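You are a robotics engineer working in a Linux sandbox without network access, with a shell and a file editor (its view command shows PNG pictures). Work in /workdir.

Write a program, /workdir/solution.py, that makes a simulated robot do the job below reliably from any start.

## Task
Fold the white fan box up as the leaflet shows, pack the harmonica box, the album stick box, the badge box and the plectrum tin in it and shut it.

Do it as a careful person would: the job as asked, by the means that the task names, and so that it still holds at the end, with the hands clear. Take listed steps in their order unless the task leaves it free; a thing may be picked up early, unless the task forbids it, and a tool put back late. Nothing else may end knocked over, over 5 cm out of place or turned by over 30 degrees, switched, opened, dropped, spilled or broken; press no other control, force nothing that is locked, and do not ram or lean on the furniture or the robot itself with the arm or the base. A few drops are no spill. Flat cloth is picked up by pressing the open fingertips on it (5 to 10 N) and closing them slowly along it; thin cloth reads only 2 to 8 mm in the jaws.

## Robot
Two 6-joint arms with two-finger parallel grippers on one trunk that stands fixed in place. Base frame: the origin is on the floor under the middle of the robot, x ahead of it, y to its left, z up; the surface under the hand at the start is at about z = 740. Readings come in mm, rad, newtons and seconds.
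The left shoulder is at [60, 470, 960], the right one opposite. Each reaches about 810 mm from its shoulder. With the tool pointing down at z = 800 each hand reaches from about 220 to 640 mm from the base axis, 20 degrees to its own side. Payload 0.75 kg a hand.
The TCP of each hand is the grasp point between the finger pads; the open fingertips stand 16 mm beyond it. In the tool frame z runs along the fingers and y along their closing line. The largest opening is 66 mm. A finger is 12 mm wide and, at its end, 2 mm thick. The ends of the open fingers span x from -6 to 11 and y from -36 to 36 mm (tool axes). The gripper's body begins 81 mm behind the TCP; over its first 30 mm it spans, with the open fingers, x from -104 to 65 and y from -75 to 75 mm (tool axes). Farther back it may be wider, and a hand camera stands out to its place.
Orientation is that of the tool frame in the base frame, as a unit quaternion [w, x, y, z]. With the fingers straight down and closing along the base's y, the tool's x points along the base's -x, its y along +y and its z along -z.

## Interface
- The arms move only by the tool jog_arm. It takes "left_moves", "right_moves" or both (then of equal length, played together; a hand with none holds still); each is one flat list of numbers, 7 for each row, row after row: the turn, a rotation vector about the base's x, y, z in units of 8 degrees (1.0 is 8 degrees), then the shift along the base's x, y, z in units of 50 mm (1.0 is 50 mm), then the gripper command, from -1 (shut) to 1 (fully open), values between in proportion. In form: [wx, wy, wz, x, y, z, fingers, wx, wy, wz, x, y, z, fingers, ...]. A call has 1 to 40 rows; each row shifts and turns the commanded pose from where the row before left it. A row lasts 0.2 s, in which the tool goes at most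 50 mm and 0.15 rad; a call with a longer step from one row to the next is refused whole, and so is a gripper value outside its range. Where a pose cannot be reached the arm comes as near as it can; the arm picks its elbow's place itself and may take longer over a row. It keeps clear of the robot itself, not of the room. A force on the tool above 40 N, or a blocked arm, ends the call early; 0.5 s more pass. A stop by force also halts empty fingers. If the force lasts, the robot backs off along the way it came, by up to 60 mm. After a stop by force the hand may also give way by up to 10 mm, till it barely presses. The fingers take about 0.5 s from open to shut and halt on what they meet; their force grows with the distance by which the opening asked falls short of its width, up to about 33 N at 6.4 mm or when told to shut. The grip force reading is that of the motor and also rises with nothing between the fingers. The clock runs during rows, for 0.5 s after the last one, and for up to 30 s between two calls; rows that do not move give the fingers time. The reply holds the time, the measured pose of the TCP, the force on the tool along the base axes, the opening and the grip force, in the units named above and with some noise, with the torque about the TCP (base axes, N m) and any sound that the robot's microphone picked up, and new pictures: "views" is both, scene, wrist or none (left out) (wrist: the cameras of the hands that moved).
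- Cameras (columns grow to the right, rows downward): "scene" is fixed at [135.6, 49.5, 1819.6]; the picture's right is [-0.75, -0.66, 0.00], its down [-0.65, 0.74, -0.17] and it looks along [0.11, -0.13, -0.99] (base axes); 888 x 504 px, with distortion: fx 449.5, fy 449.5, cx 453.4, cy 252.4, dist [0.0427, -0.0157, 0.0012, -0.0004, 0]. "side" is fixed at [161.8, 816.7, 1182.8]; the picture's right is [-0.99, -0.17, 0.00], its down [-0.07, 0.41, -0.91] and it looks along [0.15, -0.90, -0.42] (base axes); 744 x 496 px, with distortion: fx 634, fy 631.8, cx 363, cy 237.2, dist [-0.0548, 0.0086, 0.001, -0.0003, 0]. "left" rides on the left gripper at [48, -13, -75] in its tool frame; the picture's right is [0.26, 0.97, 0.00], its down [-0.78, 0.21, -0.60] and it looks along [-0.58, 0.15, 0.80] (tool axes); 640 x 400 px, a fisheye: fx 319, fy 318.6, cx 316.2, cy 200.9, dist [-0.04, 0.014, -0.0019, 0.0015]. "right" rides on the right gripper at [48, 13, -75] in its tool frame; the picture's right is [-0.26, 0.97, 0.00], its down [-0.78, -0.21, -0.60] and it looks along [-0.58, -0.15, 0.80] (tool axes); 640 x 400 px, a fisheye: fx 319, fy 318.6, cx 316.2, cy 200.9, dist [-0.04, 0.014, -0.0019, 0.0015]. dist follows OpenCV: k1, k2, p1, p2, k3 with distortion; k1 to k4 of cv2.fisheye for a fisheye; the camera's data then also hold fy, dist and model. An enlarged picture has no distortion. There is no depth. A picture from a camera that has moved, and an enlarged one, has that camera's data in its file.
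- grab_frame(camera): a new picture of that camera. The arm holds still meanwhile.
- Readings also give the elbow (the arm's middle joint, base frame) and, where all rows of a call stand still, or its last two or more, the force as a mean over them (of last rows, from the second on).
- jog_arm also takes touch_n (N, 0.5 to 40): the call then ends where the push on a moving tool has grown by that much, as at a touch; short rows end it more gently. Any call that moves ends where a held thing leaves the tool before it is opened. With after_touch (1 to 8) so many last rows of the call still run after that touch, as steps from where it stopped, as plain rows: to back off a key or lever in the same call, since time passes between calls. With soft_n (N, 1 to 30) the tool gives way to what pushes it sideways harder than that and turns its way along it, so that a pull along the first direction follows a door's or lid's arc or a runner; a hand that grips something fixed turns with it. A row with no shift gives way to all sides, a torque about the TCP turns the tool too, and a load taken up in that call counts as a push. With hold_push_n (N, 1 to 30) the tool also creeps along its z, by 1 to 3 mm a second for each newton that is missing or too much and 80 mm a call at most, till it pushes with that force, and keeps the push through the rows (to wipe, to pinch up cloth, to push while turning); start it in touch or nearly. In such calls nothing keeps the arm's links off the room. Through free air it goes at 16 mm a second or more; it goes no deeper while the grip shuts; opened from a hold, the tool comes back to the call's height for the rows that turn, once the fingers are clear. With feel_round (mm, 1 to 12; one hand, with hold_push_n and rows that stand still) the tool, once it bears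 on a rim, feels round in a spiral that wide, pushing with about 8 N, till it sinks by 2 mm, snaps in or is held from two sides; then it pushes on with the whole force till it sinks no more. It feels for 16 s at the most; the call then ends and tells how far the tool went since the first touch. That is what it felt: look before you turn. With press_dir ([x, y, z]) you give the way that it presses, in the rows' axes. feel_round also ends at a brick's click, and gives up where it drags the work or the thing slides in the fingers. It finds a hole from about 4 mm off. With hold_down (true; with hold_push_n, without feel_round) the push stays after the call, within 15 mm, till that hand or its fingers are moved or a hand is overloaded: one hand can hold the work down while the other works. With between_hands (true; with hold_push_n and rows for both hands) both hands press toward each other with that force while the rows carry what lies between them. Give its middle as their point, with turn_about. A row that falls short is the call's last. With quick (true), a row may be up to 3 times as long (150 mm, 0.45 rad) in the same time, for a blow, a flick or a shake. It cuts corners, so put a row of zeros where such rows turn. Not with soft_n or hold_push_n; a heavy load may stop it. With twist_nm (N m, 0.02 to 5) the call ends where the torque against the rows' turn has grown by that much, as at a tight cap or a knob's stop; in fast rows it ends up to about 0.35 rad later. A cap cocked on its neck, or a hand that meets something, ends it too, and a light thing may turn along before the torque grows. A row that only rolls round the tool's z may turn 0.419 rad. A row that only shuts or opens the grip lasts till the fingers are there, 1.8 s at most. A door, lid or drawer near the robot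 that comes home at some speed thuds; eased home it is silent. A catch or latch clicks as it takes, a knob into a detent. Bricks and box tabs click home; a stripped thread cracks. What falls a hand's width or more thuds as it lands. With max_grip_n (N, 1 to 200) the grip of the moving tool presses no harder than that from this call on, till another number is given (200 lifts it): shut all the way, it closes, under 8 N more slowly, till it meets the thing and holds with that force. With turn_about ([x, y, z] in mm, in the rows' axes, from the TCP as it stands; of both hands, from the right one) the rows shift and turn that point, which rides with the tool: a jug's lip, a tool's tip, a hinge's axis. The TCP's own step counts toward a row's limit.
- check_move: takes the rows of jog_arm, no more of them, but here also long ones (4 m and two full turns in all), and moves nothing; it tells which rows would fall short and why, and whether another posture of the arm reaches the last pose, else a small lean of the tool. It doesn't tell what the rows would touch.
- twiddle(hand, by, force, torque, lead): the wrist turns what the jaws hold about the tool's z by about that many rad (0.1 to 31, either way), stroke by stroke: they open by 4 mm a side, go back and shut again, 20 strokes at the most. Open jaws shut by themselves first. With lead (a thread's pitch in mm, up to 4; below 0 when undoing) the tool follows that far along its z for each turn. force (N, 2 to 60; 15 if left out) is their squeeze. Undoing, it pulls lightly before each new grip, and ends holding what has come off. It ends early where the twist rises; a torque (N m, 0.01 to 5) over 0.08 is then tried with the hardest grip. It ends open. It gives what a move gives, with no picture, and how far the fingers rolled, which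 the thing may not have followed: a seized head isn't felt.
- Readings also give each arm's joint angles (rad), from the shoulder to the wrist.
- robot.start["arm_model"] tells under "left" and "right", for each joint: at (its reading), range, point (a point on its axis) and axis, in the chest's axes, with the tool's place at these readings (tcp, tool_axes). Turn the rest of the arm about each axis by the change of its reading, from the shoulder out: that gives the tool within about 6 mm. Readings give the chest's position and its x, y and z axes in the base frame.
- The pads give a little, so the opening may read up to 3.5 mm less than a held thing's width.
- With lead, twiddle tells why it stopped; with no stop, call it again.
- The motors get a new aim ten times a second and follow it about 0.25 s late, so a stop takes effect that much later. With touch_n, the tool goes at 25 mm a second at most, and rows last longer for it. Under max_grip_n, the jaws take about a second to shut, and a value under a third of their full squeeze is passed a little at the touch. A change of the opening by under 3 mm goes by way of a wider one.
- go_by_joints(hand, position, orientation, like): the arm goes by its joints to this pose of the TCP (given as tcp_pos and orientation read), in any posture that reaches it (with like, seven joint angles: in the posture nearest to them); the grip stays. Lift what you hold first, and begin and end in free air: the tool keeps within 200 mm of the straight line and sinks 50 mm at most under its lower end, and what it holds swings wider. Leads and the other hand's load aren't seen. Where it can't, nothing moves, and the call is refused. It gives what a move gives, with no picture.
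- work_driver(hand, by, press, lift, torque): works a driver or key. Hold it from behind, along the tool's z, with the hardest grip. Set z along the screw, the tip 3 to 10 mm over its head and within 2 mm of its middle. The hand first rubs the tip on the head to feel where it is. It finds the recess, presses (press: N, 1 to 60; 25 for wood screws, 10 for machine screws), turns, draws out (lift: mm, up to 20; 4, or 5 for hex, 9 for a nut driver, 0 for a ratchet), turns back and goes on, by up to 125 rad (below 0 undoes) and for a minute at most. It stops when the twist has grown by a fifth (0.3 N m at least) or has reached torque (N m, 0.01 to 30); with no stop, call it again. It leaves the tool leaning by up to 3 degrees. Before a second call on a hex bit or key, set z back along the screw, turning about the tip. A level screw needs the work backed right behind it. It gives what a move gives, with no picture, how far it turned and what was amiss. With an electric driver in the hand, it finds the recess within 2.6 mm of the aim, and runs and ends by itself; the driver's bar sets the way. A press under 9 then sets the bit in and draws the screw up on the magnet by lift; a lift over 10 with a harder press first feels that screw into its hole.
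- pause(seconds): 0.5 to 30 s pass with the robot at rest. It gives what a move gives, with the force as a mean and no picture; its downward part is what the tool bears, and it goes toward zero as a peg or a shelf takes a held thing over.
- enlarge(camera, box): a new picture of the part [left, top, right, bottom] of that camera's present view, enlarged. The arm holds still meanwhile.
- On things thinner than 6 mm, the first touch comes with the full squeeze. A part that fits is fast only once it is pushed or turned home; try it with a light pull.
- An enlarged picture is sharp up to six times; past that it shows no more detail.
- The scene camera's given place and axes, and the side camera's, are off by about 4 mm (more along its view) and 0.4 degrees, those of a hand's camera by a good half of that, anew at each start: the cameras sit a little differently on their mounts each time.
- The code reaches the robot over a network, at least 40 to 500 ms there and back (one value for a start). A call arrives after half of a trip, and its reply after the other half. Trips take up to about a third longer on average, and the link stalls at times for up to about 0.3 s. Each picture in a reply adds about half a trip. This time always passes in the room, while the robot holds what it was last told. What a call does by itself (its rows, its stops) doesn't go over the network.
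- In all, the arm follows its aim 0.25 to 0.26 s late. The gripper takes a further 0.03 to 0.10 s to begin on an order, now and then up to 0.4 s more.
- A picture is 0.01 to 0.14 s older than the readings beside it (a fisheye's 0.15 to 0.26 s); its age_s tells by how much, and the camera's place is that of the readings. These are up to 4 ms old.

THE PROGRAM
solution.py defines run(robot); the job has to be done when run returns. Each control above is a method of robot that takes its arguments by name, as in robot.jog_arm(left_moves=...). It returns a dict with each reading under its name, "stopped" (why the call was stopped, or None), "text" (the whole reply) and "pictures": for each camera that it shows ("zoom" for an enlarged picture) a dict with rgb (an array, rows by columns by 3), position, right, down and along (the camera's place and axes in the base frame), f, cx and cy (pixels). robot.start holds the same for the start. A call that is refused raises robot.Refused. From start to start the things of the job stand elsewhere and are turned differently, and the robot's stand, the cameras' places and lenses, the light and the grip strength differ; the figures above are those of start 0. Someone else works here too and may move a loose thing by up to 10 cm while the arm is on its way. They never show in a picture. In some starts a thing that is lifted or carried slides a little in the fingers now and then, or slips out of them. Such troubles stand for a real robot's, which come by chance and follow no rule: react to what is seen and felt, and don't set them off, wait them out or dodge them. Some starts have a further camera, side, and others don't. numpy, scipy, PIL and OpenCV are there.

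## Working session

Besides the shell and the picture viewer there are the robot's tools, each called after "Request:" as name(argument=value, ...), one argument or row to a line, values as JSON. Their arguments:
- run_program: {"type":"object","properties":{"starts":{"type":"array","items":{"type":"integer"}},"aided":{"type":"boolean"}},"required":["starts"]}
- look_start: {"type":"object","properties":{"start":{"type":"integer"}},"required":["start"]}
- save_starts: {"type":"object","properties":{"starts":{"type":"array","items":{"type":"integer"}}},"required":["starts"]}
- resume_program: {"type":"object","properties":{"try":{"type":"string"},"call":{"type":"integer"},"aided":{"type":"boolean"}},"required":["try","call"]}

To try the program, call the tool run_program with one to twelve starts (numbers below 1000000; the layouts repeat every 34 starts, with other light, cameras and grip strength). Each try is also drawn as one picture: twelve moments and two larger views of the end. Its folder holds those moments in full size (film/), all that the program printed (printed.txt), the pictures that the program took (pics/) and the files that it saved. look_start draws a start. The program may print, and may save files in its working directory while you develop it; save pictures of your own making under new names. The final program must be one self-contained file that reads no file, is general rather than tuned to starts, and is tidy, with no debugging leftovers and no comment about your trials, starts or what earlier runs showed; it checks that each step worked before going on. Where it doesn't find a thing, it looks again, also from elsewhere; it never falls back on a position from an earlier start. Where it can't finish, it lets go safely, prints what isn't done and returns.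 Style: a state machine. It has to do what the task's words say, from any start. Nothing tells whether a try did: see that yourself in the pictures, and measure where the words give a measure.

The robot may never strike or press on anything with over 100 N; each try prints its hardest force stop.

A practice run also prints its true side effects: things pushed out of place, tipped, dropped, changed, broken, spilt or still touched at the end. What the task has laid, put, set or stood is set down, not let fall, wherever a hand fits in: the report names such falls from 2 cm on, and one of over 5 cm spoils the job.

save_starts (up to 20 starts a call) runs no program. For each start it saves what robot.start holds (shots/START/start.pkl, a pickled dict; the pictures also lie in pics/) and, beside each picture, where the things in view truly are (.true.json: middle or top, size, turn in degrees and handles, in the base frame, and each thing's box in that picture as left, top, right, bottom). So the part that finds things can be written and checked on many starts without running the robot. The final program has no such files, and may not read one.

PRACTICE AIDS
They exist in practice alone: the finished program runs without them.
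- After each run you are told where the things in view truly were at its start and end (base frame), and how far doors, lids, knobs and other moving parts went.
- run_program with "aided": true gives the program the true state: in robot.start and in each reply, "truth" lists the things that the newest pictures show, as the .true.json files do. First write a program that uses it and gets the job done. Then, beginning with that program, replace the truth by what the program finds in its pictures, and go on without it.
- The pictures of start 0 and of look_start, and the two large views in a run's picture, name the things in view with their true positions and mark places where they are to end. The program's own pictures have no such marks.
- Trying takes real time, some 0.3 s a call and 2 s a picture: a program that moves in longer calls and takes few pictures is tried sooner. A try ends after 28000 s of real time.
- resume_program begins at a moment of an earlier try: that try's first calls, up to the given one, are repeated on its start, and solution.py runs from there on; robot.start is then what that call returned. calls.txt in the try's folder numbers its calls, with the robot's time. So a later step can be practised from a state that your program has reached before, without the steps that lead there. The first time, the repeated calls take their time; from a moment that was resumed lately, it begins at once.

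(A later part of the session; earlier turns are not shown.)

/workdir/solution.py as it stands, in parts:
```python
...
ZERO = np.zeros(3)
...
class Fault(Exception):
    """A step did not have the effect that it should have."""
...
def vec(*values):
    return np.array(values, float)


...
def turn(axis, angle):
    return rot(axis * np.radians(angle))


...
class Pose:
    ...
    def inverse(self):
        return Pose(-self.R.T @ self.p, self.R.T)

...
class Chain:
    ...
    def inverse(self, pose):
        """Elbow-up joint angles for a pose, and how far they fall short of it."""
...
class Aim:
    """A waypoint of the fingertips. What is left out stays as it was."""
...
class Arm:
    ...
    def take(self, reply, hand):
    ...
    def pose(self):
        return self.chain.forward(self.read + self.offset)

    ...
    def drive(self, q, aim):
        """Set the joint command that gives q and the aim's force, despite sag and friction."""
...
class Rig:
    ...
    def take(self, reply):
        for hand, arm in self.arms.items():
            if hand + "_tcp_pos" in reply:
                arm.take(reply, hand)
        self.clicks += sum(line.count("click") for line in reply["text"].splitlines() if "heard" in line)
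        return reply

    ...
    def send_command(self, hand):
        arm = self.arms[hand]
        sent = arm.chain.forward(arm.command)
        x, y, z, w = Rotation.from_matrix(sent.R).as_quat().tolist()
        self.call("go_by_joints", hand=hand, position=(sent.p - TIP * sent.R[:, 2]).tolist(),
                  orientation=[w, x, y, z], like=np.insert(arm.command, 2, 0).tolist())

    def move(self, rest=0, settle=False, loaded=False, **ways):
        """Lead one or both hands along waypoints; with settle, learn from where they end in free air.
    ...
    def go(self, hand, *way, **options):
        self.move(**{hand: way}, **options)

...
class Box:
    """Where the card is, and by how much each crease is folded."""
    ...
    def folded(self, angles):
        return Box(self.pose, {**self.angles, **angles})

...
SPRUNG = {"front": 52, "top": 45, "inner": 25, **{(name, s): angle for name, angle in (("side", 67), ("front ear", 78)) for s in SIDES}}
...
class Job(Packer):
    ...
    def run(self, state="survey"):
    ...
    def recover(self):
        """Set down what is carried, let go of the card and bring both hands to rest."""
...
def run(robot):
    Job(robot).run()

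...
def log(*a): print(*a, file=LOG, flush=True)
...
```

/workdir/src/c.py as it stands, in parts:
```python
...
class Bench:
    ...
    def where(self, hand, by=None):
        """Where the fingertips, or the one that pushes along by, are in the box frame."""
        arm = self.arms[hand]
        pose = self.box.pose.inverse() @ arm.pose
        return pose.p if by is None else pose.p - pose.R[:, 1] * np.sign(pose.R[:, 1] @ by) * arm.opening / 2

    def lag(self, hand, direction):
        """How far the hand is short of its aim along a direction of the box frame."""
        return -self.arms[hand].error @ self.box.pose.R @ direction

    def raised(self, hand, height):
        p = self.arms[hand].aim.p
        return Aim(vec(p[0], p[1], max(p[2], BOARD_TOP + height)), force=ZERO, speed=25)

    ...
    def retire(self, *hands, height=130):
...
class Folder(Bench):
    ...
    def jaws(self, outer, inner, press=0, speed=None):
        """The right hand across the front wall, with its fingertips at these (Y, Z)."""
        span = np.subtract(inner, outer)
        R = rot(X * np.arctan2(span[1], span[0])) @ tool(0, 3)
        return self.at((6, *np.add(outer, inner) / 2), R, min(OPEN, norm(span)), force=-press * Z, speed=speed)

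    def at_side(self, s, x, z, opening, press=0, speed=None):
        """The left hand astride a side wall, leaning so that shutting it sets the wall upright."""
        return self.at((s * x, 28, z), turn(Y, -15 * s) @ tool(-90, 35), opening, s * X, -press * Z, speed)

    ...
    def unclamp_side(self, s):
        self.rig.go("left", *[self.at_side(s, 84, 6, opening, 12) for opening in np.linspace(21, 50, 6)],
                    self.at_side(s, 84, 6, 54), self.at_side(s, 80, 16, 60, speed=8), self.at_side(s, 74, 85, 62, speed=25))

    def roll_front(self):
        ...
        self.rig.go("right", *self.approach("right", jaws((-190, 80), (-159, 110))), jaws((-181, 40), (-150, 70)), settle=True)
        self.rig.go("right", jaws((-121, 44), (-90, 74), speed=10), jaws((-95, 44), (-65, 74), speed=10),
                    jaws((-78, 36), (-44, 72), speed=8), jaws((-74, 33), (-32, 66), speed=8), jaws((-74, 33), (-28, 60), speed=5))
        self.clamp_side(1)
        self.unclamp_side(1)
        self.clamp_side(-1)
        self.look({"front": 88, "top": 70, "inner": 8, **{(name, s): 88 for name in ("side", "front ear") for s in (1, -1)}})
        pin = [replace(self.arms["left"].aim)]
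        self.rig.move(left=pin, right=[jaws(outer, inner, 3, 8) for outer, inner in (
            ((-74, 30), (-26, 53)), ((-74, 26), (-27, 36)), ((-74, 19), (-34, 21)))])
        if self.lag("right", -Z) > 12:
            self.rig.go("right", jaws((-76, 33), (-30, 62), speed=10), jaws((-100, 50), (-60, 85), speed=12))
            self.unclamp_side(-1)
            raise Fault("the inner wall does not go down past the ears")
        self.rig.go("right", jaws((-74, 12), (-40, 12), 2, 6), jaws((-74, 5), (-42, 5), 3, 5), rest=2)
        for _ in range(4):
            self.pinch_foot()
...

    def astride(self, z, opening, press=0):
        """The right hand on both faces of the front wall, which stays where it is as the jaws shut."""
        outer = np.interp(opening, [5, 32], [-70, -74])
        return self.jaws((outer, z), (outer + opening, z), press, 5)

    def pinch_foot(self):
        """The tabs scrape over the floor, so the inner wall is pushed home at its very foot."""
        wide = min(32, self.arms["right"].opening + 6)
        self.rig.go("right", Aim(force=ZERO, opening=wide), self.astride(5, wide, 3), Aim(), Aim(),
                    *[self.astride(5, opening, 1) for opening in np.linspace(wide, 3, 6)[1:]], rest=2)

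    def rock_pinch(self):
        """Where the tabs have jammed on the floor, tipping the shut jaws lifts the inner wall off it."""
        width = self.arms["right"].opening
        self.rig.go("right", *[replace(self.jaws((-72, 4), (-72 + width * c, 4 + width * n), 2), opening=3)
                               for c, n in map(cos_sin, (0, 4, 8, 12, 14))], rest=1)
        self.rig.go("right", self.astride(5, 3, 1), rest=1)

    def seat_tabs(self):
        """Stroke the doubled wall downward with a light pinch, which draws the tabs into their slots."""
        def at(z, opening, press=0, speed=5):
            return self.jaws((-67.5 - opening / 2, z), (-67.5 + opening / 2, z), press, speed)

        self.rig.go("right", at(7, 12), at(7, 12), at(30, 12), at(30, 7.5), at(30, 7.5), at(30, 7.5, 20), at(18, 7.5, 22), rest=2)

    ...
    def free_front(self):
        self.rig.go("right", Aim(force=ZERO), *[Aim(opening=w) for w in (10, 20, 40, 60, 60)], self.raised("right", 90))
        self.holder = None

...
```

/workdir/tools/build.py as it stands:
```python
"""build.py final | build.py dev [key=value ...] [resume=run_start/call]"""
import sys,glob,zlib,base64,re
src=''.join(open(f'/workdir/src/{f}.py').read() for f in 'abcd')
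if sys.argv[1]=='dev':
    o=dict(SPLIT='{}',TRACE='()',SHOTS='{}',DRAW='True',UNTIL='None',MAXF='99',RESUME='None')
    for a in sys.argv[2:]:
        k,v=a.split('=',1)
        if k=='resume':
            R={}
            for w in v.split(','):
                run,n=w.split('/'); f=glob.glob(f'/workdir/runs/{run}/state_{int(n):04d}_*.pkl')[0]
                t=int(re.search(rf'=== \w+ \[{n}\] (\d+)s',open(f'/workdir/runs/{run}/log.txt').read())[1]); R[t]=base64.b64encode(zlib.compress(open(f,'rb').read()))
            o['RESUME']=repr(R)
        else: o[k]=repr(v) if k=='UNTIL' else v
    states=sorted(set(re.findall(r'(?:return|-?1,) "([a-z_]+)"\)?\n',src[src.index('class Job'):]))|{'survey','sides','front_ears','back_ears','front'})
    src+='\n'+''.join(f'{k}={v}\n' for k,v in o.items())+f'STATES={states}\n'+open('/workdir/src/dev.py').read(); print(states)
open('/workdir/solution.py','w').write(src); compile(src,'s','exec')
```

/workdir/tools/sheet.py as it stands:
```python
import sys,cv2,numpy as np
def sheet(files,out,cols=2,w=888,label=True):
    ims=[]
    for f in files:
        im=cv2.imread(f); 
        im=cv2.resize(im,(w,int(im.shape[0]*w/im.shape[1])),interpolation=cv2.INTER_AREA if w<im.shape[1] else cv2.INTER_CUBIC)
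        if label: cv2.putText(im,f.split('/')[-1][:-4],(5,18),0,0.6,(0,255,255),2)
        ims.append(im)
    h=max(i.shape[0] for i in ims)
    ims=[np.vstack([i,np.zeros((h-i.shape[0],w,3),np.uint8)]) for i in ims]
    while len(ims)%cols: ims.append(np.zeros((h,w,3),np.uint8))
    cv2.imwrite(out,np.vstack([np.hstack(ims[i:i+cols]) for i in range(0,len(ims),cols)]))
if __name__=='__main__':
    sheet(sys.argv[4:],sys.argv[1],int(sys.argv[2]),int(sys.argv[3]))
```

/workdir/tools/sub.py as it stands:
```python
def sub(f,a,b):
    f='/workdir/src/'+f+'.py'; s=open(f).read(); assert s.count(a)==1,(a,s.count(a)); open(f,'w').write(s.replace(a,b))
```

Request:
resume_program(
  try="064_start17",
  call=157,
  aided=true,
)

```text
start 17: the program ran to its end; ended at 306 s after 65 calls; force stops 0; side effects: fan box is still touched; fan box front is still touched; fan box inner is still touched; fan box left side is still touched; picture: runs/069_start17/film.png
truly, at the start (base frame, mm): white fan box middle [412.0, -29.0, 750.0], turned 0.0 degrees; harmonica box middle [530.0, 324.0, 760.0], turned 35.0 degrees; white fan box inside top [412.0, -27.0, 752.0], turned 0.0 degrees; album stick box middle [305.0, -240.0, 758.0], turned -167.0 degrees; badge box middle [343.0, -362.0, 758.0], turned -151.0 degrees; plectrum tin middle [290.0, 321.0, 758.0], turned 70.0 degrees; white fan box left front ear middle [297.0, -126.0, 750.0], turned to -0.0 degrees (shut 90.0, open 0.0); white fan box front wall middle [412.0, -126.0, 750.0], turned to -0.0 degrees (shut 90.0, open 0.0); white fan box lid middle [412.0, 161.0, 750.0], turned to 0.0 degrees (shut 90.0, open 0.0); white fan box wall top middle [412.0, -155.0, 750.0], turned to -0.0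 degrees (shut 90.0, open 0.0); white fan box left lid wing middle [308.0, 164.0, 750.0], turned to 0.0 degrees (shut 90.0, open 0.0); white fan box inner wall middle [412.0, -183.0, 750.0], turned to -0.0 degrees (shut 90.0, open 0.0); white fan box lid flap middle [412.0, 248.0, 750.0], turned to 0.0 degrees (shut 90.0, open 0.0); white fan box left side middle [297.0, -29.0, 750.0], turned to 0.0 degrees (shut 90.0, open 0.0); white fan box back wall middle [412.0, 69.0, 750.0], turned to -0.0 degrees (shut 90.0, open 0.0); white fan box left back ear middle [298.0, 68.0, 750.0], turned to 0.0 degrees (shut 90.0, open 0.0)
truly, at the end (base frame, mm): white fan box middle [398.0, -72.0, 753.0], turned -1.0 degrees; harmonica box middle [530.0, 324.0, 760.0], turned 35.0 degrees; white fan box inside top [398.0, -70.0, 754.0], turned -1.0 degrees; album stick box middle [446.0, -339.0, 758.0], turned 180.0 degrees; badge box middle [343.0, -362.0, 758.0], turned -151.0 degrees; plectrum tin middle [290.0, 321.0, 758.0], turned 70.0 degrees; white fan box front wall middle [397.0, -143.0, 779.0], turned to 90.1 degrees (shut 90.0, open 0.0); white fan box inner wall middle [397.0, -131.0, 786.0], turned to 128.2 degrees (shut 90.0, open 0.0); white fan box left side middle [308.0, -70.0, 776.0], turned to 88.9 degrees (shut 90.0, open 0.0); white fan box wall top middle [396.0, -141.0, 807.0], turned to 32.4 degrees (shut 90.0, open 0.0); white fan box left back ear middle [329.0, 18.0, 777.0], turned to 43.4 degrees (shut 90.0, open 0.0); white fan box right front ear middle [457.0, -141.0, 781.0], turned to 89.6 degrees (shut 90.0, open 0.0); white fan box right side middle [487.0, -73.0, 781.0], turned to 88.9 degrees (shut 90.0, open 0.0); white fan box back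 wall middle [400.0, 25.0, 753.0], turned to 0.4 degrees (shut 90.0, open 0.0); packing project board middle [396.0, 30.0, 744.0], turned -90.0 degrees; white fan box left lid wing middle [298.0, 122.0, 751.0], turned to 0.6 degrees (shut 90.0, open 0.0)
truly, parts that move: white fan box left front ear turns from 90 (shut) to 0 (open) degrees: -0 at the start, -0 to 133.6 on the way, 89.6 at the end; white fan box front wall turns from 90 (shut) to 0 (open) degrees: -0 at the start, -0 to 98.3 on the way, 90.1 at the end; white fan box lid turns from 90 (shut) to 0 (open) degrees: 0 at the start, -0.2 to 0 on the way, -0.2 at the end; white fan box wall top turns from 90 (shut) to 0 (open) degrees: -0 at the start, -0 to 97 on the way, 32.4 at the end; white fan box left lid wing turns from 90 (shut) to 0 (open) degrees: 0 at the start, 0 to 0.6 on the way, 0.6 at the end; white fan box inner wall turns from 90 (shut) to 0 (open) degrees: -0 at the start, -0.7 to 130 on the way, 128.2 at the end; white fan box lid flap turns from 90 (shut) to 0 (open) degrees: 0 at the start, 0 to 0 on the way, 0 at the end; white fan box left side turns from 90 (shut) to 0 (open) degrees: 0 at the start, 0 to 90.1 on the way, 88.9 at the end
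```

```bash
cd /workdir; sed -E 's/(lbe|rbe|llw|lf|bw|l)=[0-9]+ ?//g' runs/069_start17/log.txt | cut -c1-140 | head -24; python3 tools/sheet.py /tmp/s.png 3 600 $(ls runs/069_start17/pics/*zoom.png | tail -n +2| awk 'NR>0' | tail -24 | sed -n '1p;2p;6p'); ls runs/069_start17/pics | tail -12
```

```text
[160] 276s HOOK:1993 r [  2.  -65.    4.2] err [-4.   3.5 -0.8] F [-3.   1.3 -4.8] w 22.3 g 27.8
      true [400.0, -76.0, 753.0] -1.0 t2 fw=90 iw=124 ls=88 wt=36 rfe=90 lfe=90 rs=88
[163] 278s rock_pinch:1111 r [  3.3 -63.6   4.1] err [-2.7 -2.7  0.1] F [-3.3 -5.1  5.1] w 22.2 g 26.2
      true [400.0, -74.0, 753.0] -1.0 t2 fw=90 iw=124 ls=88 wt=36 rfe=90 lfe=90 rs=88
[166] 279s rock_pinch:1111 r [  3.6 -62.9   2.1] err [-2.4 -2.1 -2.7] F [ 2.3  3.8 -2.4] w 21.9 g 32.3
      true [400.0, -74.0, 752.0] 0.0 t1 fw=90 iw=126 ls=88 wt=35 rfe=90 lfe=90 rs=88
[169] 280s rock_pinch:1111 r [  3.4 -62.6   1.3] err [-2.6 -1.6 -4.3] F [ 3.7  3.7 -1.6] w 21.8 g 32.0
      true [400.0, -73.0, 752.0] 0.0 t1 fw=90 iw=127 ls=88 wt=34 rfe=90 lfe=90 rs=88
[172] 281s rock_pinch:1111 r [  3.3 -62.3   1.3] err [-2.7 -1.2 -5. ] F [ 2.5  3.1 -2.7] w 21.6 g 30.9
      true [400.0, -73.0, 753.0] 0.0 t2 fw=90 iw=127 ls=88 wt=35 rfe=90 lfe=90 rs=88
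[175] 282s rock_pinch:1111 r [  3.  -62.1   2.1] err [-3.  -0.9 -4.6] F [ 2.5  5.3 -4.2] w 21.1 g 30.2
      true [400.0, -73.0, 754.0] -1.0 t2 fw=90 iw=127 ls=88 wt=35 rfe=90 lfe=90 rs=88
[178] 283s rock_pinch:1113 r [  2.3 -62.6   4.8] err [-3.7  5.9 -0.2] F [-3.9 -1.6  1.6] w 22.1 g 33.3
      true [399.0, -73.0, 754.0] -1.0 t3 fw=90 iw=124 ls=88 wt=36 rfe=90 lfe=90 rs=88
[181] 286s pinch_foot:1105 r [  1.8 -62.5   3.8] err [-4.2  6.  -1.2] F [ 3.8  7.1 -3.5] w 21.8 g 29.9
      true [399.0, -73.0, 753.0] -1.0 t2 fw=90 iw=126 ls=88 wt=34 rfe=90 lfe=90 rs=88
[183] 287s rock_pinch:1111 r [  1.9 -62.4   3.3] err [-4.1 -1.3 -0.7] F [-5.  -5.2  4. ] w 21.7 g 30.0
      true [399.0, -73.0, 753.0] -1.0 t1 fw=90 iw=126 ls=88 wt=34 rfe=90 lfe=90 rs=88
[186] 288s rock_pinch:1111 r [  2.2 -62.    1.9] err [-3.8 -0.8 -2.9] F [ 2.2  3.8 -0.1] w 21.3 g 29.0
      true [399.0, -72.0, 752.0] -1.0 t1 fw=90 iw=127 ls=88 wt=34 rfe=90 lfe=90 rs=88
[189] 289s rock_pinch:1111 r [  2.1 -61.8   0.9] err [-3.9 -0.6 -4.6] F [ 2.4  3.9 -2.7] w 21.5 g 28.2
      true [399.0, -72.0, 752.0] -1.0 t1 fw=90 iw=128 ls=88 wt=34 rfe=90 lfe=90 rs=88
[192] 290s rock_pinch:1111 r [  1.8 -61.5   1. ] err [-4.2 -0.2 -5.3] F [ 2.6  5.2 -4.2] w 21.0 g 27.1
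      true [399.0, -72.0, 753.0] -1.0 t2 fw=90 iw=129 ls=88 wt=34 rfe=90 lfe=90 rs=88
248_zoom.json
248_zoom.png
250_scene.json
250_scene.png
251_zoom.json
251_zoom.png
253_scene.json
253_scene.png
254_zoom.json
254_zoom.png
256_scene.json
256_scene.png
```

View /tmp/s.png

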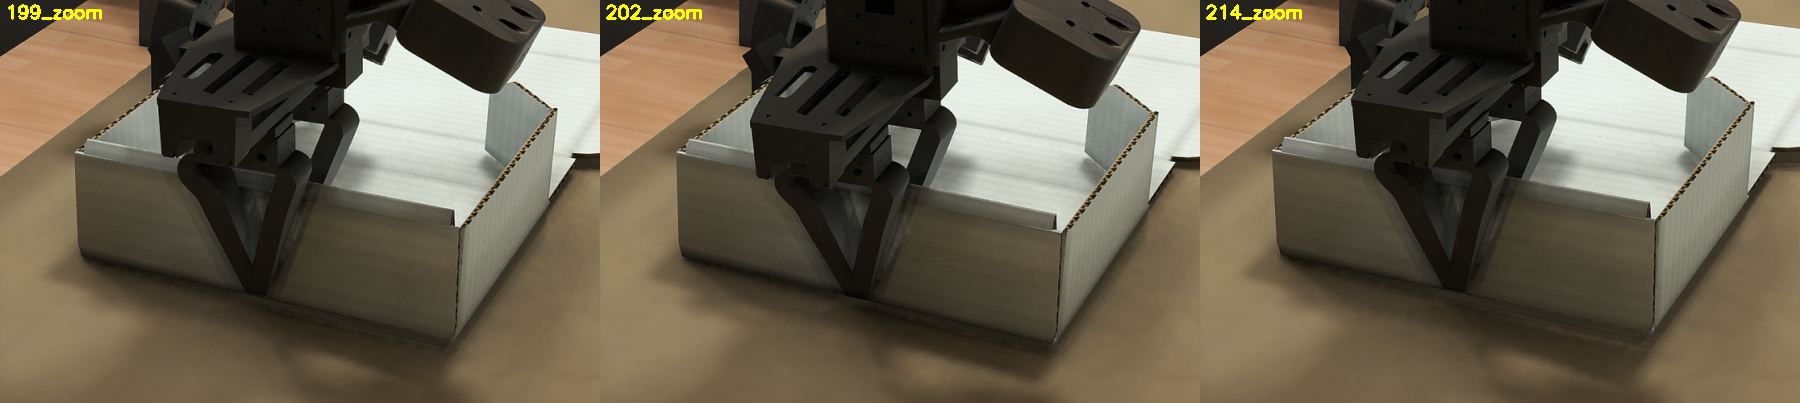

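```bash
cd /workdir; cat > /tmp/e.py <<'E'
exec(open('tools/sub.py').read())
s=open('src/c.py').read(); i=s.index('    def rock_pinch'); j=s.index('    def seat_tabs')
s=s[:i]+'''    def pinch_face(self):
        """Where the inner wall's edge sticks to the finger, the fingertip pushes on its face instead."""
        self.rig.go("right", Aim(force=ZERO, opening=30), self.astride(5, 34), self.astride(32, 34),
                    *[self.astride(z, opening, 3) for z, opening in ((32, 28), (30, 22), (27, 16), (24, 11), (21, 6))], rest=2)

'''+s[j:]; open('src/c.py','w').write(s)
E
python3 /tmp/e.py
cat > /tmp/hook.py <<'E'

def HOOK(J):
    J.rig.take(J.rig.robot.start); J.rig.robot.n = 157
    J.box = Box(Pose(vec(400.7, -73.2, J.box.pose.p[2]), turn(Z, 0.5)), J.box.angles).folded(SPRUNG)
    for hand, aim in (("left", J.at_side(-1, 84, 6, 16, 12)), ("right", J.astride(5, 3, 1))):
        arm = J.arms[hand]; arm.q = arm.loaded = arm.read + arm.offset; arm.drive(arm.chain.inverse(aim)[0], aim); J.rig.send_command(hand)
    J.resting = set()
    J.rig.go("right", Aim())
    for k in range(3):
        if J.arms["right"].opening > 14: J.pinch_face()
        if J.arms["right"].opening < 14: J.seat_tabs()
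        if J.arms["right"].opening < 10.2: break
        J.pinch_foot()
E
python3 tools/build.py dev TRACE="('pinch_face','seat_tabs','pinch_foot','HOOK')" SPLIT="{'pinch_face':1}" resume=064_start17/143; cat /tmp/hook.py >> solution.py; for d in runs/064_start*; do echo -n "$d: "; sed -n '/=== roll/,/=== lock/p' $d/log.txt | grep -E -A1 'STOP' | grep -oE 'row [0-9]+|[a-z_]+:[0-9]+' | tr '\n' ' '; sed -n '/=== roll/,/=== lock/p' $d/log.txt | grep -E 'pinch_foot|seat_tabs' | grep -oE ' w [0-9.]+' | tr '\n' ' '; echo; done
```

```text
['back', 'back_ears', 'calibrate', 'clear', 'front', 'front_ears', 'lock', 'pack', 'plan', 'roll', 'shut', 'sides', 'survey', 'tuck', 'wings']
runs/064_start1:  w 8.6  w 8.8 
runs/064_start10: row 14 clamp_side:1059  w 8.2  w 9.3 
runs/064_start13:  w 8.4  w 9.1 
runs/064_start17: row 2 pinch_foot:1105  w 23.3  w 22.3  w 22.7  w 22.6  w 23.0  w 23.0  w 23.6  w 22.6 
runs/064_start18: row 13 clamp_side:1059  w 8.5  w 8.9 
runs/064_start20:  w 14.9  w 9.4 
runs/064_start24:  w 8.7  w 9.3 
runs/064_start28:  w 8.4  w 9.0 
runs/064_start30: row 13 clamp_side:1059  w 8.7  w 9.1 
runs/064_start32: row 1 pinch_foot:1105  w 9.9  w 9.9 
runs/064_start5:  w 9.9  w 8.8 
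runs/064_start6:  w 13.4  w 10.3  w 8.5  w 9.0 
```

Request:
resume_program(
  try="064_start17",
  call=157,
  aided=true,
)

```text
start 17: the program ran to its end; ended at 322 s after 66 calls; force stops 0; side effects: fan box is still touched; fan box front is still touched; fan box inner is still touched; fan box left side is still touched; fan box left back ear is still touched; picture: runs/070_start17/film.png
truly, at the start (base frame, mm): white fan box middle [412.0, -29.0, 750.0], turned 0.0 degrees; harmonica box middle [530.0, 324.0, 760.0], turned 35.0 degrees; white fan box inside top [412.0, -27.0, 752.0], turned 0.0 degrees; album stick box middle [305.0, -240.0, 758.0], turned -167.0 degrees; badge box middle [343.0, -362.0, 758.0], turned -151.0 degrees; plectrum tin middle [290.0, 321.0, 758.0], turned 70.0 degrees; white fan box left front ear middle [297.0, -126.0, 750.0], turned to -0.0 degrees (shut 90.0, open 0.0); white fan box front wall middle [412.0, -126.0, 750.0], turned to -0.0 degrees (shut 90.0, open 0.0); white fan box lid middle [412.0, 161.0, 750.0], turned to 0.0 degrees (shut 90.0, open 0.0); white fan box wall top middle [412.0, -155.0, 750.0], turned to -0.0 degrees (shut 90.0, open 0.0); white fan box left lid wing middle [308.0, 164.0, 750.0], turned to 0.0 degrees (shut 90.0, open 0.0); white fan box inner wall middle [412.0, -183.0, 750.0], turned to -0.0 degrees (shut 90.0, open 0.0); white fan box lid flap middle [412.0, 248.0, 750.0], turned to 0.0 degrees (shut 90.0, open 0.0); white fan box left side middle [297.0, -29.0, 750.0], turned to 0.0 degrees (shut 90.0, open 0.0); white fan box back wall middle [412.0, 69.0, 750.0], turned to -0.0 degrees (shut 90.0, open 0.0); white fan box left back ear middle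 [298.0, 68.0, 750.0], turned to 0.0 degrees (shut 90.0, open 0.0)
truly, at the end (base frame, mm): white fan box middle [395.0, -74.0, 754.0], turned 0.0 degrees; harmonica box middle [530.0, 324.0, 760.0], turned 35.0 degrees; white fan box inside top [395.0, -73.0, 755.0], turned 0.0 degrees; album stick box middle [446.0, -339.0, 758.0], turned 180.0 degrees; badge box middle [343.0, -362.0, 758.0], turned -151.0 degrees; plectrum tin middle [290.0, 321.0, 758.0], turned 70.0 degrees; white fan box front wall middle [394.0, -149.0, 779.0], turned to 84.5 degrees (shut 90.0, open 0.0); white fan box inner wall middle [393.0, -130.0, 795.0], turned to 114.1 degrees (shut 90.0, open 0.0); white fan box left side middle [306.0, -74.0, 776.0], turned to 91.8 degrees (shut 90.0, open 0.0); white fan box wall top middle [393.0, -150.0, 808.0], turned to 21.0 degrees (shut 90.0, open 0.0); white fan box left back ear middle [325.0, 15.0, 776.0], turned to 41.6 degrees (shut 90.0, open 0.0); white fan box right side middle [483.0, -75.0, 783.0], turned to 89.5 degrees (shut 90.0, open 0.0); white fan box back wall middle [396.0, 23.0, 754.0], turned to 0.0 degrees (shut 90.0, open 0.0); packing project board middle [396.0, 30.0, 744.0], turned -90.0 degrees; white fan box right back ear middle [463.0, 13.0, 782.0], turned to 46.5 degrees (shut 90.0, open 0.0); white fan box left lid wing middle [292.0, 118.0, 751.0], turned to 1.4 degrees (shut 90.0, open 0.0)
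truly, parts that move: white fan box left front ear turns from 90 (shut) to 0 (open) degrees: -0 at the start, -0 to -0 on the way, -0 at the end; white fan box front wall turns from 90 (shut) to 0 (open) degrees: -0 at the start, -0 to 89.9 on the way, 84.5 at the end; white fan box lid turns from 90 (shut) to 0 (open) degrees: 0 at the start, 0 to 0 on the way, 0 at the end; white fan box wall top turns from 90 (shut) to 0 (open) degrees: -0 at the start, -0 to 53.2 on the way, 21 at the end; white fan box left lid wing turns from 90 (shut) to 0 (open) degrees: 0 at the start, 0 to 4.8 on the way, 1.4 at the end; white fan box inner wall turns from 90 (shut) to 0 (open) degrees: -0 at the start, -0 to 123.8 on the way, 114.1 at the end; white fan box lid flap turns from 90 (shut) to 0 (open) degrees: 0 at the start, 0 to 0 on the way, 0 at the end; white fan box left side turns from 90 (shut) to 0 (open) degrees: 0 at the start, 0 to 92 on the way, 91.8 at the end
```

```bash
cd /workdir; sed -E 's/(lbe|rbe|llw|lf|bw|l)=[0-9]+ ?//g' runs/070_start17/log.txt | cut -c1-140 | head -40
```

```text
[160] 276s HOOK:1991 r [  2.  -64.9   4.2] err [-4.   3.6 -0.8] F [-2.9  1.3 -4.7] w 22.3 g 27.8
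      true [400.0, -76.0, 753.0] -1.0 t2 fw=90 iw=124 ls=88 wt=36 rs=88 
[162] 278s pinch_face:1110 r [  2.1 -64.6   4.6] err [-3.9  3.9 -0.4] F [-1.8  2.  -3.1] w 31.0 g 1.0
      true [399.0, -76.0, 754.0] -2.0 t2 fw=88 iw=102 ls=88 wt=53 rs=88 
[164] 280s pinch_face:1110 r [  4.8 -57.1   2.6] err [-1.2 -0.1 -2.4] F [-1.9 -0.2  0.5] w 39.9 g 20.1
      true [399.0, -76.0, 750.0] -2.0 t0 fw=86 iw=92 ls=86 wt=37 rs=86 
[166] 282s pinch_face:1110 r [ -1.2 -57.6  17.4] err [ -7.2  -0.6 -14.6] F [  1.8   2.4 -12.4] w 39.5 g 21.0
      true [397.0, -76.0, 765.0] -2.0 t9 fw=85 iw=97 ls=92 wt=31 rs=86 
[168] 283s pinch_face:1110 r [ -4.1 -59.7  16.8] err [-10.1  -0.2 -15.2] F [  1.3   5.8 -11.5] w 38.5 g 28.8
      true [395.0, -77.0, 764.0] -2.0 t9 fw=85 iw=105 ls=92 wt=23 rs=86 
[170] 284s pinch_face:1110 r [ -4.2 -59.9  16.8] err [-10.2   1.7 -13.2] F [ 3.9  6.6 -9.2] w 38.2 g 28.2
      true [395.0, -77.0, 764.0] -2.0 t9 fw=85 iw=107 ls=92 wt=22 rs=86 
[172] 285s pinch_face:1110 r [ -4.  -59.8  15.9] err [-10.    3.8 -11.1] F [ 2.6  7.1 -2.1] w 37.8 g 27.5
      true [395.0, -77.0, 764.0] -2.0 t9 fw=85 iw=107 ls=92 wt=21 rs=87 
  STOP stopped in row 1 (left hand): the held thing left the tool; the commanded pose is now the measured one []
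[176] 288s pinch_face:1110 r [ -3.1 -60.4  13.6] err [ -9.1   5.  -10.4] F [ 2.1  7.3 -2. ] w 36.6 g 30.8
      true [395.0, -77.0, 762.0] -2.0 t7 fw=84 iw=110 ls=92 wt=20 rs=88 
[178] 289s pinch_face:1110 r [ -3.  -60.4  12.5] err [-9.   6.7 -8.5] F [ 2.3  9.  -1.2] w 36.4 g 29.3
      true [394.0, -77.0, 761.0] -2.0 t7 fw=84 iw=111 ls=92 wt=20 rs=88 
[180] 292s pinch_foot:1105 r [  0.9 -58.7   5.8] err [-5.1  9.8  0.8] F [ 3.9 11.2 -2.4] w 35.7 g 31.5
      true [396.0, -75.0, 755.0] -1.0 t3 fw=84 iw=110 ls=89 wt=23 rs=89 
[182] 293s pinch_face:1110 r [  0.7 -59.    5.9] err [-5.3  9.5  0.9] F [ 0.9  8.8 -5.3] w 35.6 g 31.5
      true [396.0, -75.0, 755.0] -1.0 t3 fw=84 iw=110 ls=89 wt=23 rs=89 
[184] 294s pinch_face:1110 r [  2.5 -57.2   4.6] err [-3.5 -0.2 -0.4] F [-4.  -5.6  4.1] w 36.4 g 10.9
      true [397.0, -73.0, 754.0] 0.0 t2 fw=84 iw=107 ls=89 wt=26 rs=89 
[186] 296s pinch_face:1110 r [ -2.  -56.9  18.4] err [ -8.    0.1 -13.6] F [ -0.2   3.6 -13. ] w 36.6 g 12.0
      true [396.0, -73.0, 766.0] 0.0 t9 fw=83 iw=105 ls=92 wt=28 rs=89 
[188] 298s pinch_face:1110 r [ -2.3 -57.4  18.5] err [ -8.3   2.  -13.5] F [ 2.4  7.2 -9.9] w 35.1 g 29.4
      true [396.0, -74.0, 766.0] 0.0 t9 fw=84 iw=112 ls=92 wt=21 rs=89 
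[190] 298s pinch_face:1110 r [ -2.9 -58.3  17.3] err [ -8.9   3.2 -12.7] F [ 3.8  7.7 -9.1] w 35.2 g 28.8
      true [395.0, -74.0, 765.0] 0.0 t9 fw=84 iw=113 ls=92 wt=20 rs=89 
[192] 299s pinch_face:1110 r [ -3.2 -58.8  16. ] err [ -9.2   4.8 -11. ] F [ 2.5  8.  -1.5] w 35.1 g 27.4
      true [395.0, -74.0, 765.0] 0.0 t9 fw=84 iw=115 ls=92 wt=18 rs=89 
[194] 300s pinch_face:1110 r [ -3.  -58.9  15.2] err [-9.   6.5 -8.8] F [ 2.9  7.8 -0.3] w 35.1 g 27.5
      true [395.0, -75.0, 764.0] 0.0 t9 fw=84 iw=115 ls=92 wt=18 rs=89 
[196] 301s pinch_face:1110 r [ -3.  -58.8  14.6] err [-9.   8.3 -6.4] F [0.6 8.3 0.5] w 34.6 g 27.3
      true [395.0, -75.0, 763.0] 0.0 t8 fw=84 iw=115 ls=92 wt=18 rs=89 
  STOP stopped in row 2 (left hand): the held thing left the tool; the commanded pose is now the measured one []
[201] 307s pinch_foot:1105 r [  0.4 -58.4   5.7] err [-5.6 10.1  0.7] F [ 2.6 10.6 -1.8] w 35.0 g 30.8
      true [396.0, -74.0, 755.0] 0.0 t3 fw=84 iw=113 ls=91 wt=21 rs=89 
```

```bash
cd /workdir; for d in runs/064_start* runs/062_start*; do echo -n "$d: "; grep -E 'roll_front.* r ' $d/log.txt | sed -n '3,4p' | sed -E 's/.*r (\[[^]]*\]) err.*F (.*)/\1 \2/' | tr -s ' ' | tr '\n' '|'; echo; done; grep -A1 -E '^\[151\] look' runs/064_start17/log.txt | tail -1; sed -n '152,158p' runs/064_start17/calls.txt | cut -c1-200
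```

```text
runs/064_start1: [ 7.4 -53.3 21.9] [-0.7 -2.2 6.3] w 39.3 g 2.1|[ 5.7 -57.6 2.9] [1.5 0.4 2.7] w 32.5 g 2.4|
runs/064_start10: [ 7.3 -53.1 21.7] [-0.2 -1. 4.7] w 38.5 g 1.8|[ 3.6 -57.2 2.7] [-0.7 0.2 3.5] w 31.6 g 1.6|
runs/064_start13: [ 7.8 -53.8 21.6] [-0.7 -1.9 4.6] w 39.4 g 1.2|[ 4.3 -57.5 2.9] [1.1 2.5 3.5] w 32.5 g 1.0|
runs/064_start17: [ 5.7 -53.4 21. ] [-0.5 -0.4 1.7] w 43.9 g 1.0|[ 3.1 -58. 1.5] [2. 2.8 5.8] w 32.5 g 7.5|
runs/064_start18: [ 8.5 -53.5 21.7] [-1.9 -1.8 4.8] w 38.9 g 1.9|[ 6.5 -56.3 3.7] [0.7 2.2 2.3] w 31.8 g 1.9|
runs/064_start20: [ 8.8 -53.1 22. ] [-1. -1.5 6.3] w 39.0 g 3.0|[ 5.9 -58.1 2.1] [0.4 1.6 2.5] w 32.2 g 0.8|
runs/064_start24: [ 9.2 -53.2 23.4] [-1.6 -1.6 4.8] w 38.5 g 2.0|[ 5.7 -57.6 4. ] [1.6 1.4 2.5] w 32.8 g 1.3|
runs/064_start28: [ 8.8 -54.3 21.5] [-2.1 -3.8 7.1] w 39.1 g 2.3|[ 5.6 -58.1 2. ] [ 0.1 -0.9 6.9] w 31.6 g 1.1|
runs/064_start30: [ 7.8 -53.2 21.9] [-1.7 -1.7 5.9] w 40.6 g 0.6|[ 7.3 -57.7 4.4] [0.7 1.4 4.4] w 32.4 g 2.2|
runs/064_start32: [ 9.3 -53.9 23.1] [-0.7 -1.5 5.1] w 40.4 g 1.1|[ 6.2 -58.5 2.7] [1.3 0.5 1.2] w 32.3 g 3.1|
runs/064_start5: [ 8.2 -53.3 22.9] [-0.2 -2.1 5.2] w 40.2 g 0.7|[ 5. -58.4 3.4] [0.7 2.2 2.2] w 31.7 g 1.5|
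runs/064_start6: [ 8.7 -52.6 23.7] [-0.9 -0.6 4.8] w 39.8 g 0.8|[ 6.1 -57.2 4.7] [0.4 1. 2.3] w 32.3 g 1.5|
runs/062_start1: [ 7.3 -53.3 21.8] [-0.8 -2.3 4.2] w 40.2 g 1.7|[ 8.9 -62.6 15.3] [1.1 1.5 6.9] w 20.4 g 22.7|
runs/062_start10: [ 7.4 -52.6 23.2] [-1. -2.5 5.4] w 38.9 g 2.7|[ 8.6 -62.3 16. ] [-0.3 0.9 7.9] w 19.3 g 27.0|
runs/062_start13: [ 6.4 -53. 22.9] [-1.1 -1.6 5. ] w 39.5 g 1.0|[ 6.4 -61.6 14.2] [-0.5 2.1 6.5] w 20.5 g 25.0|
runs/062_start21: [ 5. -52.2 22.6] [-0.1 -1.3 5. ] w 40.6 g 2.2|[ 5.8 -61.6 15.6] [2.6 5.1 4.7] w 21.6 g 18.3|
runs/062_start22: [ 7.2 -53.4 22.4] [-0.5 -2. 4.4] w 40.4 g 2.5|[ 8.8 -65. 14.3] [1.2 1.3 7.3] w 16.0 g 25.6|
runs/062_start23: [ 7.3 -53.9 22.1] [-0.7 -1.9 5.4] w 39.2 g 1.5|[ 7.1 -62.6 14.5] [0.3 2.4 7.3] w 20.6 g 22.4|
runs/062_start25: [ 7.7 -54.3 23.5] [-1.6 -1.6 4.8] w 40.0 g 0.8|[ 8.7 -64.2 17.3] [-1.9 -0.7 9.6] w 17.9 g 31.6|
runs/062_start28: [ 6.7 -53.1 20.2] [-0.4 -1.1 2.9] w 43.2 g 1.4|[ 8.8 -62.8 15.3] [-0.9 -0.3 8.3] w 19.8 g 27.7|
runs/062_start29: [ 8.2 -53.4 22.1] [-1.6 -2.4 5.9] w 39.0 g 1.6|[ 8.8 -63.3 15. ] [-0.3 -0.4 7.9] w 17.6 g 25.3|
runs/062_start30: [ 9.4 -53.2 23.7] [-1.4 -2.8 6.6] w 40.1 g 0.9|[ 11. -62.5 17.1] [1.8 1.3 8.2] w 19.6 g 24.5|
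runs/062_start5: [ 10.7 -52.8 24.6] [-1.5 -1.3 5.6] w 40.2 g 0.7|[ 11.5 -62.1 15.8] [2.7 1.1 7.5] w 21.3 g 19.4|
runs/062_start8: [ 8.3 -51.2 24.6] [-1.8 -0.9 5.2] w 40.2 g 2.1|[ 8.9 -64.8 11.9] [0.9 1.9 2.4] w 10.8 g 13.8|
      true [399.0, -71.0, 750.0] 0.0 t0 wt=70 iw=5 ls=87 fw=89 lbe=52 rfe=94 lfe=93 rs=86
152 266.9 s jog_arm
153 269.3 s jog_arm
154 270.1 s jog_arm
155 270.9 s go_by_joints
156 271.7 s go_by_joints
157 274.0 s jog_arm
158 278.0 s jog_arm
```

```bash
cd /workdir; cat > /tmp/e.py <<'E'
exec(open('tools/sub.py').read())
s=open('src/c.py').read(); i=s.index('    def pinch_face'); j=s.index('    def seat_tabs')
s=s[:i]+s[j:]
i=s.index('        self.rig.move(left=pin, right=[jaws'); j=s.index('    def astride')
s=s[:i]+'''        self.rig.move(left=pin, right=[jaws(outer, inner, 3, 6) for outer, inner in (
            ((-74, 30), (-27, 53)), ((-74, 26), (-29, 38)), ((-74, 21), (-37, 25)))], rest=1)
        if self.lag("right", -Z) > 12:
            self.back_out("the inner wall does not go down past the ears")
        self.rig.go("right", jaws((-74, 15), (-43, 17), 3, 5), Aim(), Aim(), jaws((-74, 5), (-43, 5), 3, 5), rest=2)
        for _ in range(4):
            self.pinch_foot()
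            if self.arms["right"].opening < 18:
                self.seat_tabs()
            if self.arms["right"].opening < 10.2:
                break
        if self.arms["right"].opening > 14:
            self.back_out("the inner wall does not close on the front wall")
        self.unclamp_side(-1)
        self.retire("left")
        self.free_front()

    def back_out(self, why):
        """Let the roll unwind while the left hand still pins the card, which could else stay wedged in the jaws."""
        z = self.where("right")[2]
        self.rig.go("right", *[self.jaws(outer, inner, speed=8) for outer, inner in (
            ((-76, z), (-18, z)), ((-76, 33), (-14, 50)), ((-78, 36), (-28, 76)), ((-110, 55), (-70, 100)))])
        self.unclamp_side(-1)
        self.retire("left")
        raise Fault(why)

'''+s[j:]; open('src/c.py','w').write(s)
E
python3 /tmp/e.py
python3 - <<'E'
s=open('/tmp/hook.py').read(); s=s[:s.index('    for k in range(3)')]+'''    try: J.back_out('x')
    except Fault as e: log('fault', e)
    J.rig.go("right", J.raised("right", 130))
'''
open('/tmp/hook.py','w').write(s)
E
python3 tools/build.py dev TRACE="('HOOK',)" SPLIT="{'back_out':1}" SHOTS="{'back_out':('side',(0,-40,40),100)}" resume=064_start17/143; cat /tmp/hook.py >> solution.py
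```

```text
['back', 'back_ears', 'calibrate', 'clear', 'front', 'front_ears', 'lock', 'pack', 'plan', 'roll', 'shut', 'sides', 'survey', 'tuck', 'wings']
```

Request:
resume_program(
  try="064_start17",
  call=157,
  aided=true,
)

```text
start 17: the program ran to its end; ended at 291 s after 21 calls; force stops 0; side effects: none; picture: runs/071_start17/film.png
truly, at the start (base frame, mm): white fan box middle [412.0, -29.0, 750.0], turned 0.0 degrees; harmonica box middle [530.0, 324.0, 760.0], turned 35.0 degrees; white fan box inside top [412.0, -27.0, 752.0], turned 0.0 degrees; album stick box middle [305.0, -240.0, 758.0], turned -167.0 degrees; badge box middle [343.0, -362.0, 758.0], turned -151.0 degrees; plectrum tin middle [290.0, 321.0, 758.0], turned 70.0 degrees; white fan box left front ear middle [297.0, -126.0, 750.0], turned to -0.0 degrees (shut 90.0, open 0.0); white fan box front wall middle [412.0, -126.0, 750.0], turned to -0.0 degrees (shut 90.0, open 0.0); white fan box lid middle [412.0, 161.0, 750.0], turned to 0.0 degrees (shut 90.0, open 0.0); white fan box wall top middle [412.0, -155.0, 750.0], turned to -0.0 degrees (shut 90.0, open 0.0); white fan box left lid wing middle [308.0, 164.0, 750.0], turned to 0.0 degrees (shut 90.0, open 0.0); white fan box inner wall middle [412.0, -183.0, 750.0], turned to -0.0 degrees (shut 90.0, open 0.0); white fan box lid flap middle [412.0, 248.0, 750.0], turned to 0.0 degrees (shut 90.0, open 0.0); white fan box left side middle [297.0, -29.0, 750.0], turned to 0.0 degrees (shut 90.0, open 0.0); white fan box back wall middle [412.0, 69.0, 750.0], turned to -0.0 degrees (shut 90.0, open 0.0); white fan box left back ear middle [298.0, 68.0, 750.0], turned to 0.0 degrees (shut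 90.0, open 0.0)
truly, at the end (base frame, mm): white fan box middle [404.0, -71.0, 750.0], turned 1.0 degrees; harmonica box middle [530.0, 324.0, 760.0], turned 35.0 degrees; white fan box inside top [404.0, -69.0, 752.0], turned 1.0 degrees; album stick box middle [446.0, -339.0, 758.0], turned 180.0 degrees; badge box middle [343.0, -362.0, 758.0], turned -151.0 degrees; plectrum tin middle [290.0, 321.0, 758.0], turned 70.0 degrees; white fan box inner wall middle [405.0, -147.0, 809.0], turned to 57.3 degrees (shut 90.0, open 0.0); white fan box wall top middle [405.0, -171.0, 796.0], turned to 44.6 degrees (shut 90.0, open 0.0); white fan box front wall middle [405.0, -157.0, 772.0], turned to 55.0 degrees (shut 90.0, open 0.0); white fan box left front ear middle [338.0, -144.0, 782.0], turned to 80.8 degrees (shut 90.0, open 0.0); white fan box right front ear middle [472.0, -143.0, 782.0], turned to 80.5 degrees (shut 90.0, open 0.0); white fan box left side middle [309.0, -72.0, 775.0], turned to 76.1 degrees (shut 90.0, open 0.0); white fan box right side middle [499.0, -69.0, 775.0], turned to 76.3 degrees (shut 90.0, open 0.0); white fan box right back ear middle [478.0, 18.0, 780.0], turned to 46.5 degrees (shut 90.0, open 0.0); white fan box left back ear middle [327.0, 18.0, 780.0], turned to 43.5 degrees (shut 90.0, open 0.0); white fan box back wall middle [403.0, 27.0, 750.0], turned to 0.0 degrees (shut 90.0, open 0.0)
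truly, parts that move: white fan box left front ear turns from 90 (shut) to 0 (open) degrees: -0 at the start, -0 to 84.9 on the way, 80.8 at the end; white fan box front wall turns from 90 (shut) to 0 (open) degrees: -0 at the start, -0 to 89.9 on the way, 55 at the end; white fan box lid turns from 90 (shut) to 0 (open) degrees: 0 at the start, 0 to 0 on the way, 0 at the end; white fan box wall top turns from 90 (shut) to 0 (open) degrees: -0 at the start, -0 to 47 on the way, 44.6 at the end; white fan box left lid wing turns from 90 (shut) to 0 (open) degrees: 0 at the start, 0 to 0.7 on the way, 0.7 at the end; white fan box inner wall turns from 90 (shut) to 0 (open) degrees: -0 at the start, -0 to 123.8 on the way, 57.3 at the end; white fan box lid flap turns from 90 (shut) to 0 (open) degrees: 0 at the start, 0 to 0 on the way, 0 at the end; white fan box left side turns from 90 (shut) to 0 (open) degrees: 0 at the start, 0 to 87.8 on the way, 76.1 at the end
```

```bash
cd /workdir; sed -E 's/(lbe|rbe|llw|lf|bw|l)=[0-9]+ ?//g' runs/071_start17/log.txt | cut -c1-140 | head -40; python3 tools/sheet.py /tmp/s.png 4 450 $(ls runs/071_start17/pics/*zoom.png | tail -4)
```

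```text
[160] 276s HOOK:1996 r [  1.9 -65.    4. ] err [-4.1  3.5 -1. ] F [-2.2  1.6 -5. ] w 22.6 g 26.9
      true [399.0, -76.0, 753.0] -1.0 t2 fw=90 iw=124 ls=88 wt=36 rs=88 
[162] 278s back_out:1101 r [  7.3 -51.3   2.8] err [ 1.3 -4.3 -1.2] F [-3.3 -5.   1.6] w 58.3 g 0.6
      true [400.0, -74.0, 750.0] -1.0 t0 fw=80 iw=63 ls=86 wt=47 rs=85 
[165] 280s back_out:1101 r [  6.2 -49.8  37.5] err [ 0.2 -4.8 -4. ] F [ 3.7  0.8 -3.6] w 62.8 g 0.8
      true [401.0, -72.0, 753.0] 0.0 t2 iw=60 wt=46 ls=87 fw=76 rfe=87 rs=83 
[168] 281s back_out:1101 r [  7.1 -57.1  53.3] err [ 1.1 -4.1 -2.7] F [ 3.   0.1 -2.6] w 62.5 g 1.5
      true [401.0, -71.0, 751.0] 1.0 t0 iw=60 wt=46 ls=86 fw=76 rfe=87 rs=83
[171] 283s back_out:1101 r [  6.3 -90.2  78. ] err [ 0.3 -0.2  0.5] F [ 3.4  1.5 -1.7] w 60.5 g 0.1
      true [401.0, -71.0, 750.0] 1.0 t0 ls=86 iw=58 wt=45 fw=58 rfe=81 lfe=85 rs=79
[174] 287s unclamp_side:1063 l [-108.    25.5   91.1] err [-4.1 -2.5 -1.9] F [-0.5 -0.4 -1.3] w 62.3 g 0.1
[175] 288s retire:881 l [-106.9   27.   128.4] err [-2.9 -1.  -1.6] F [-0.7  0.3 -1.7] w 62.3 g 0.1
fault x
[177] 291s HOOK:1999 r [  5.7 -91.9 129.3] err [-0.3 -1.9 -0.7] F [-1.   0.5 -1.8] w 60.5 g 0.0
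      true [404.0, -71.0, 750.0] 1.0 t0 iw=57 wt=45 fw=55 lfe=81 rfe=80 ls=76 rs=76 
END 178 291.2 [404.0, -71.0, 750.0] 1.0 t0 iw=57 wt=45 fw=55 lfe=81 rfe=80 ls=76 rs=76 
```

View /tmp/s.png

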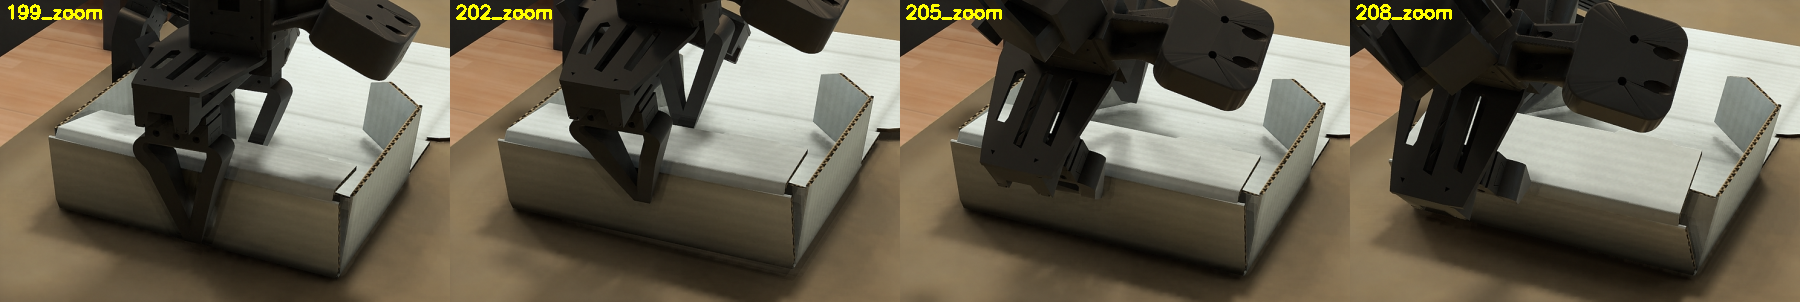

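```bash
cd /workdir; python3 - <<'E'
s=open('/tmp/hook.py').read().replace('''    J.rig.go("right", J.raised("right", 130))\n''','''    J.box = J.box.folded({"inner": 8}); J.recover(); J.next_fold = "roll"; J.run("clear")\n''')
open('/tmp/hook.py','w').write(s)
E
python3 tools/build.py dev MAXF=1 UNTIL=tuck TRACE="('roll_front','clamp_side','pinch_foot','seat_tabs')" resume=064_start17/143; cat /tmp/hook.py >> solution.py
```

```text
['back', 'back_ears', 'calibrate', 'clear', 'front', 'front_ears', 'lock', 'pack', 'plan', 'roll', 'shut', 'sides', 'survey', 'tuck', 'wings']
```

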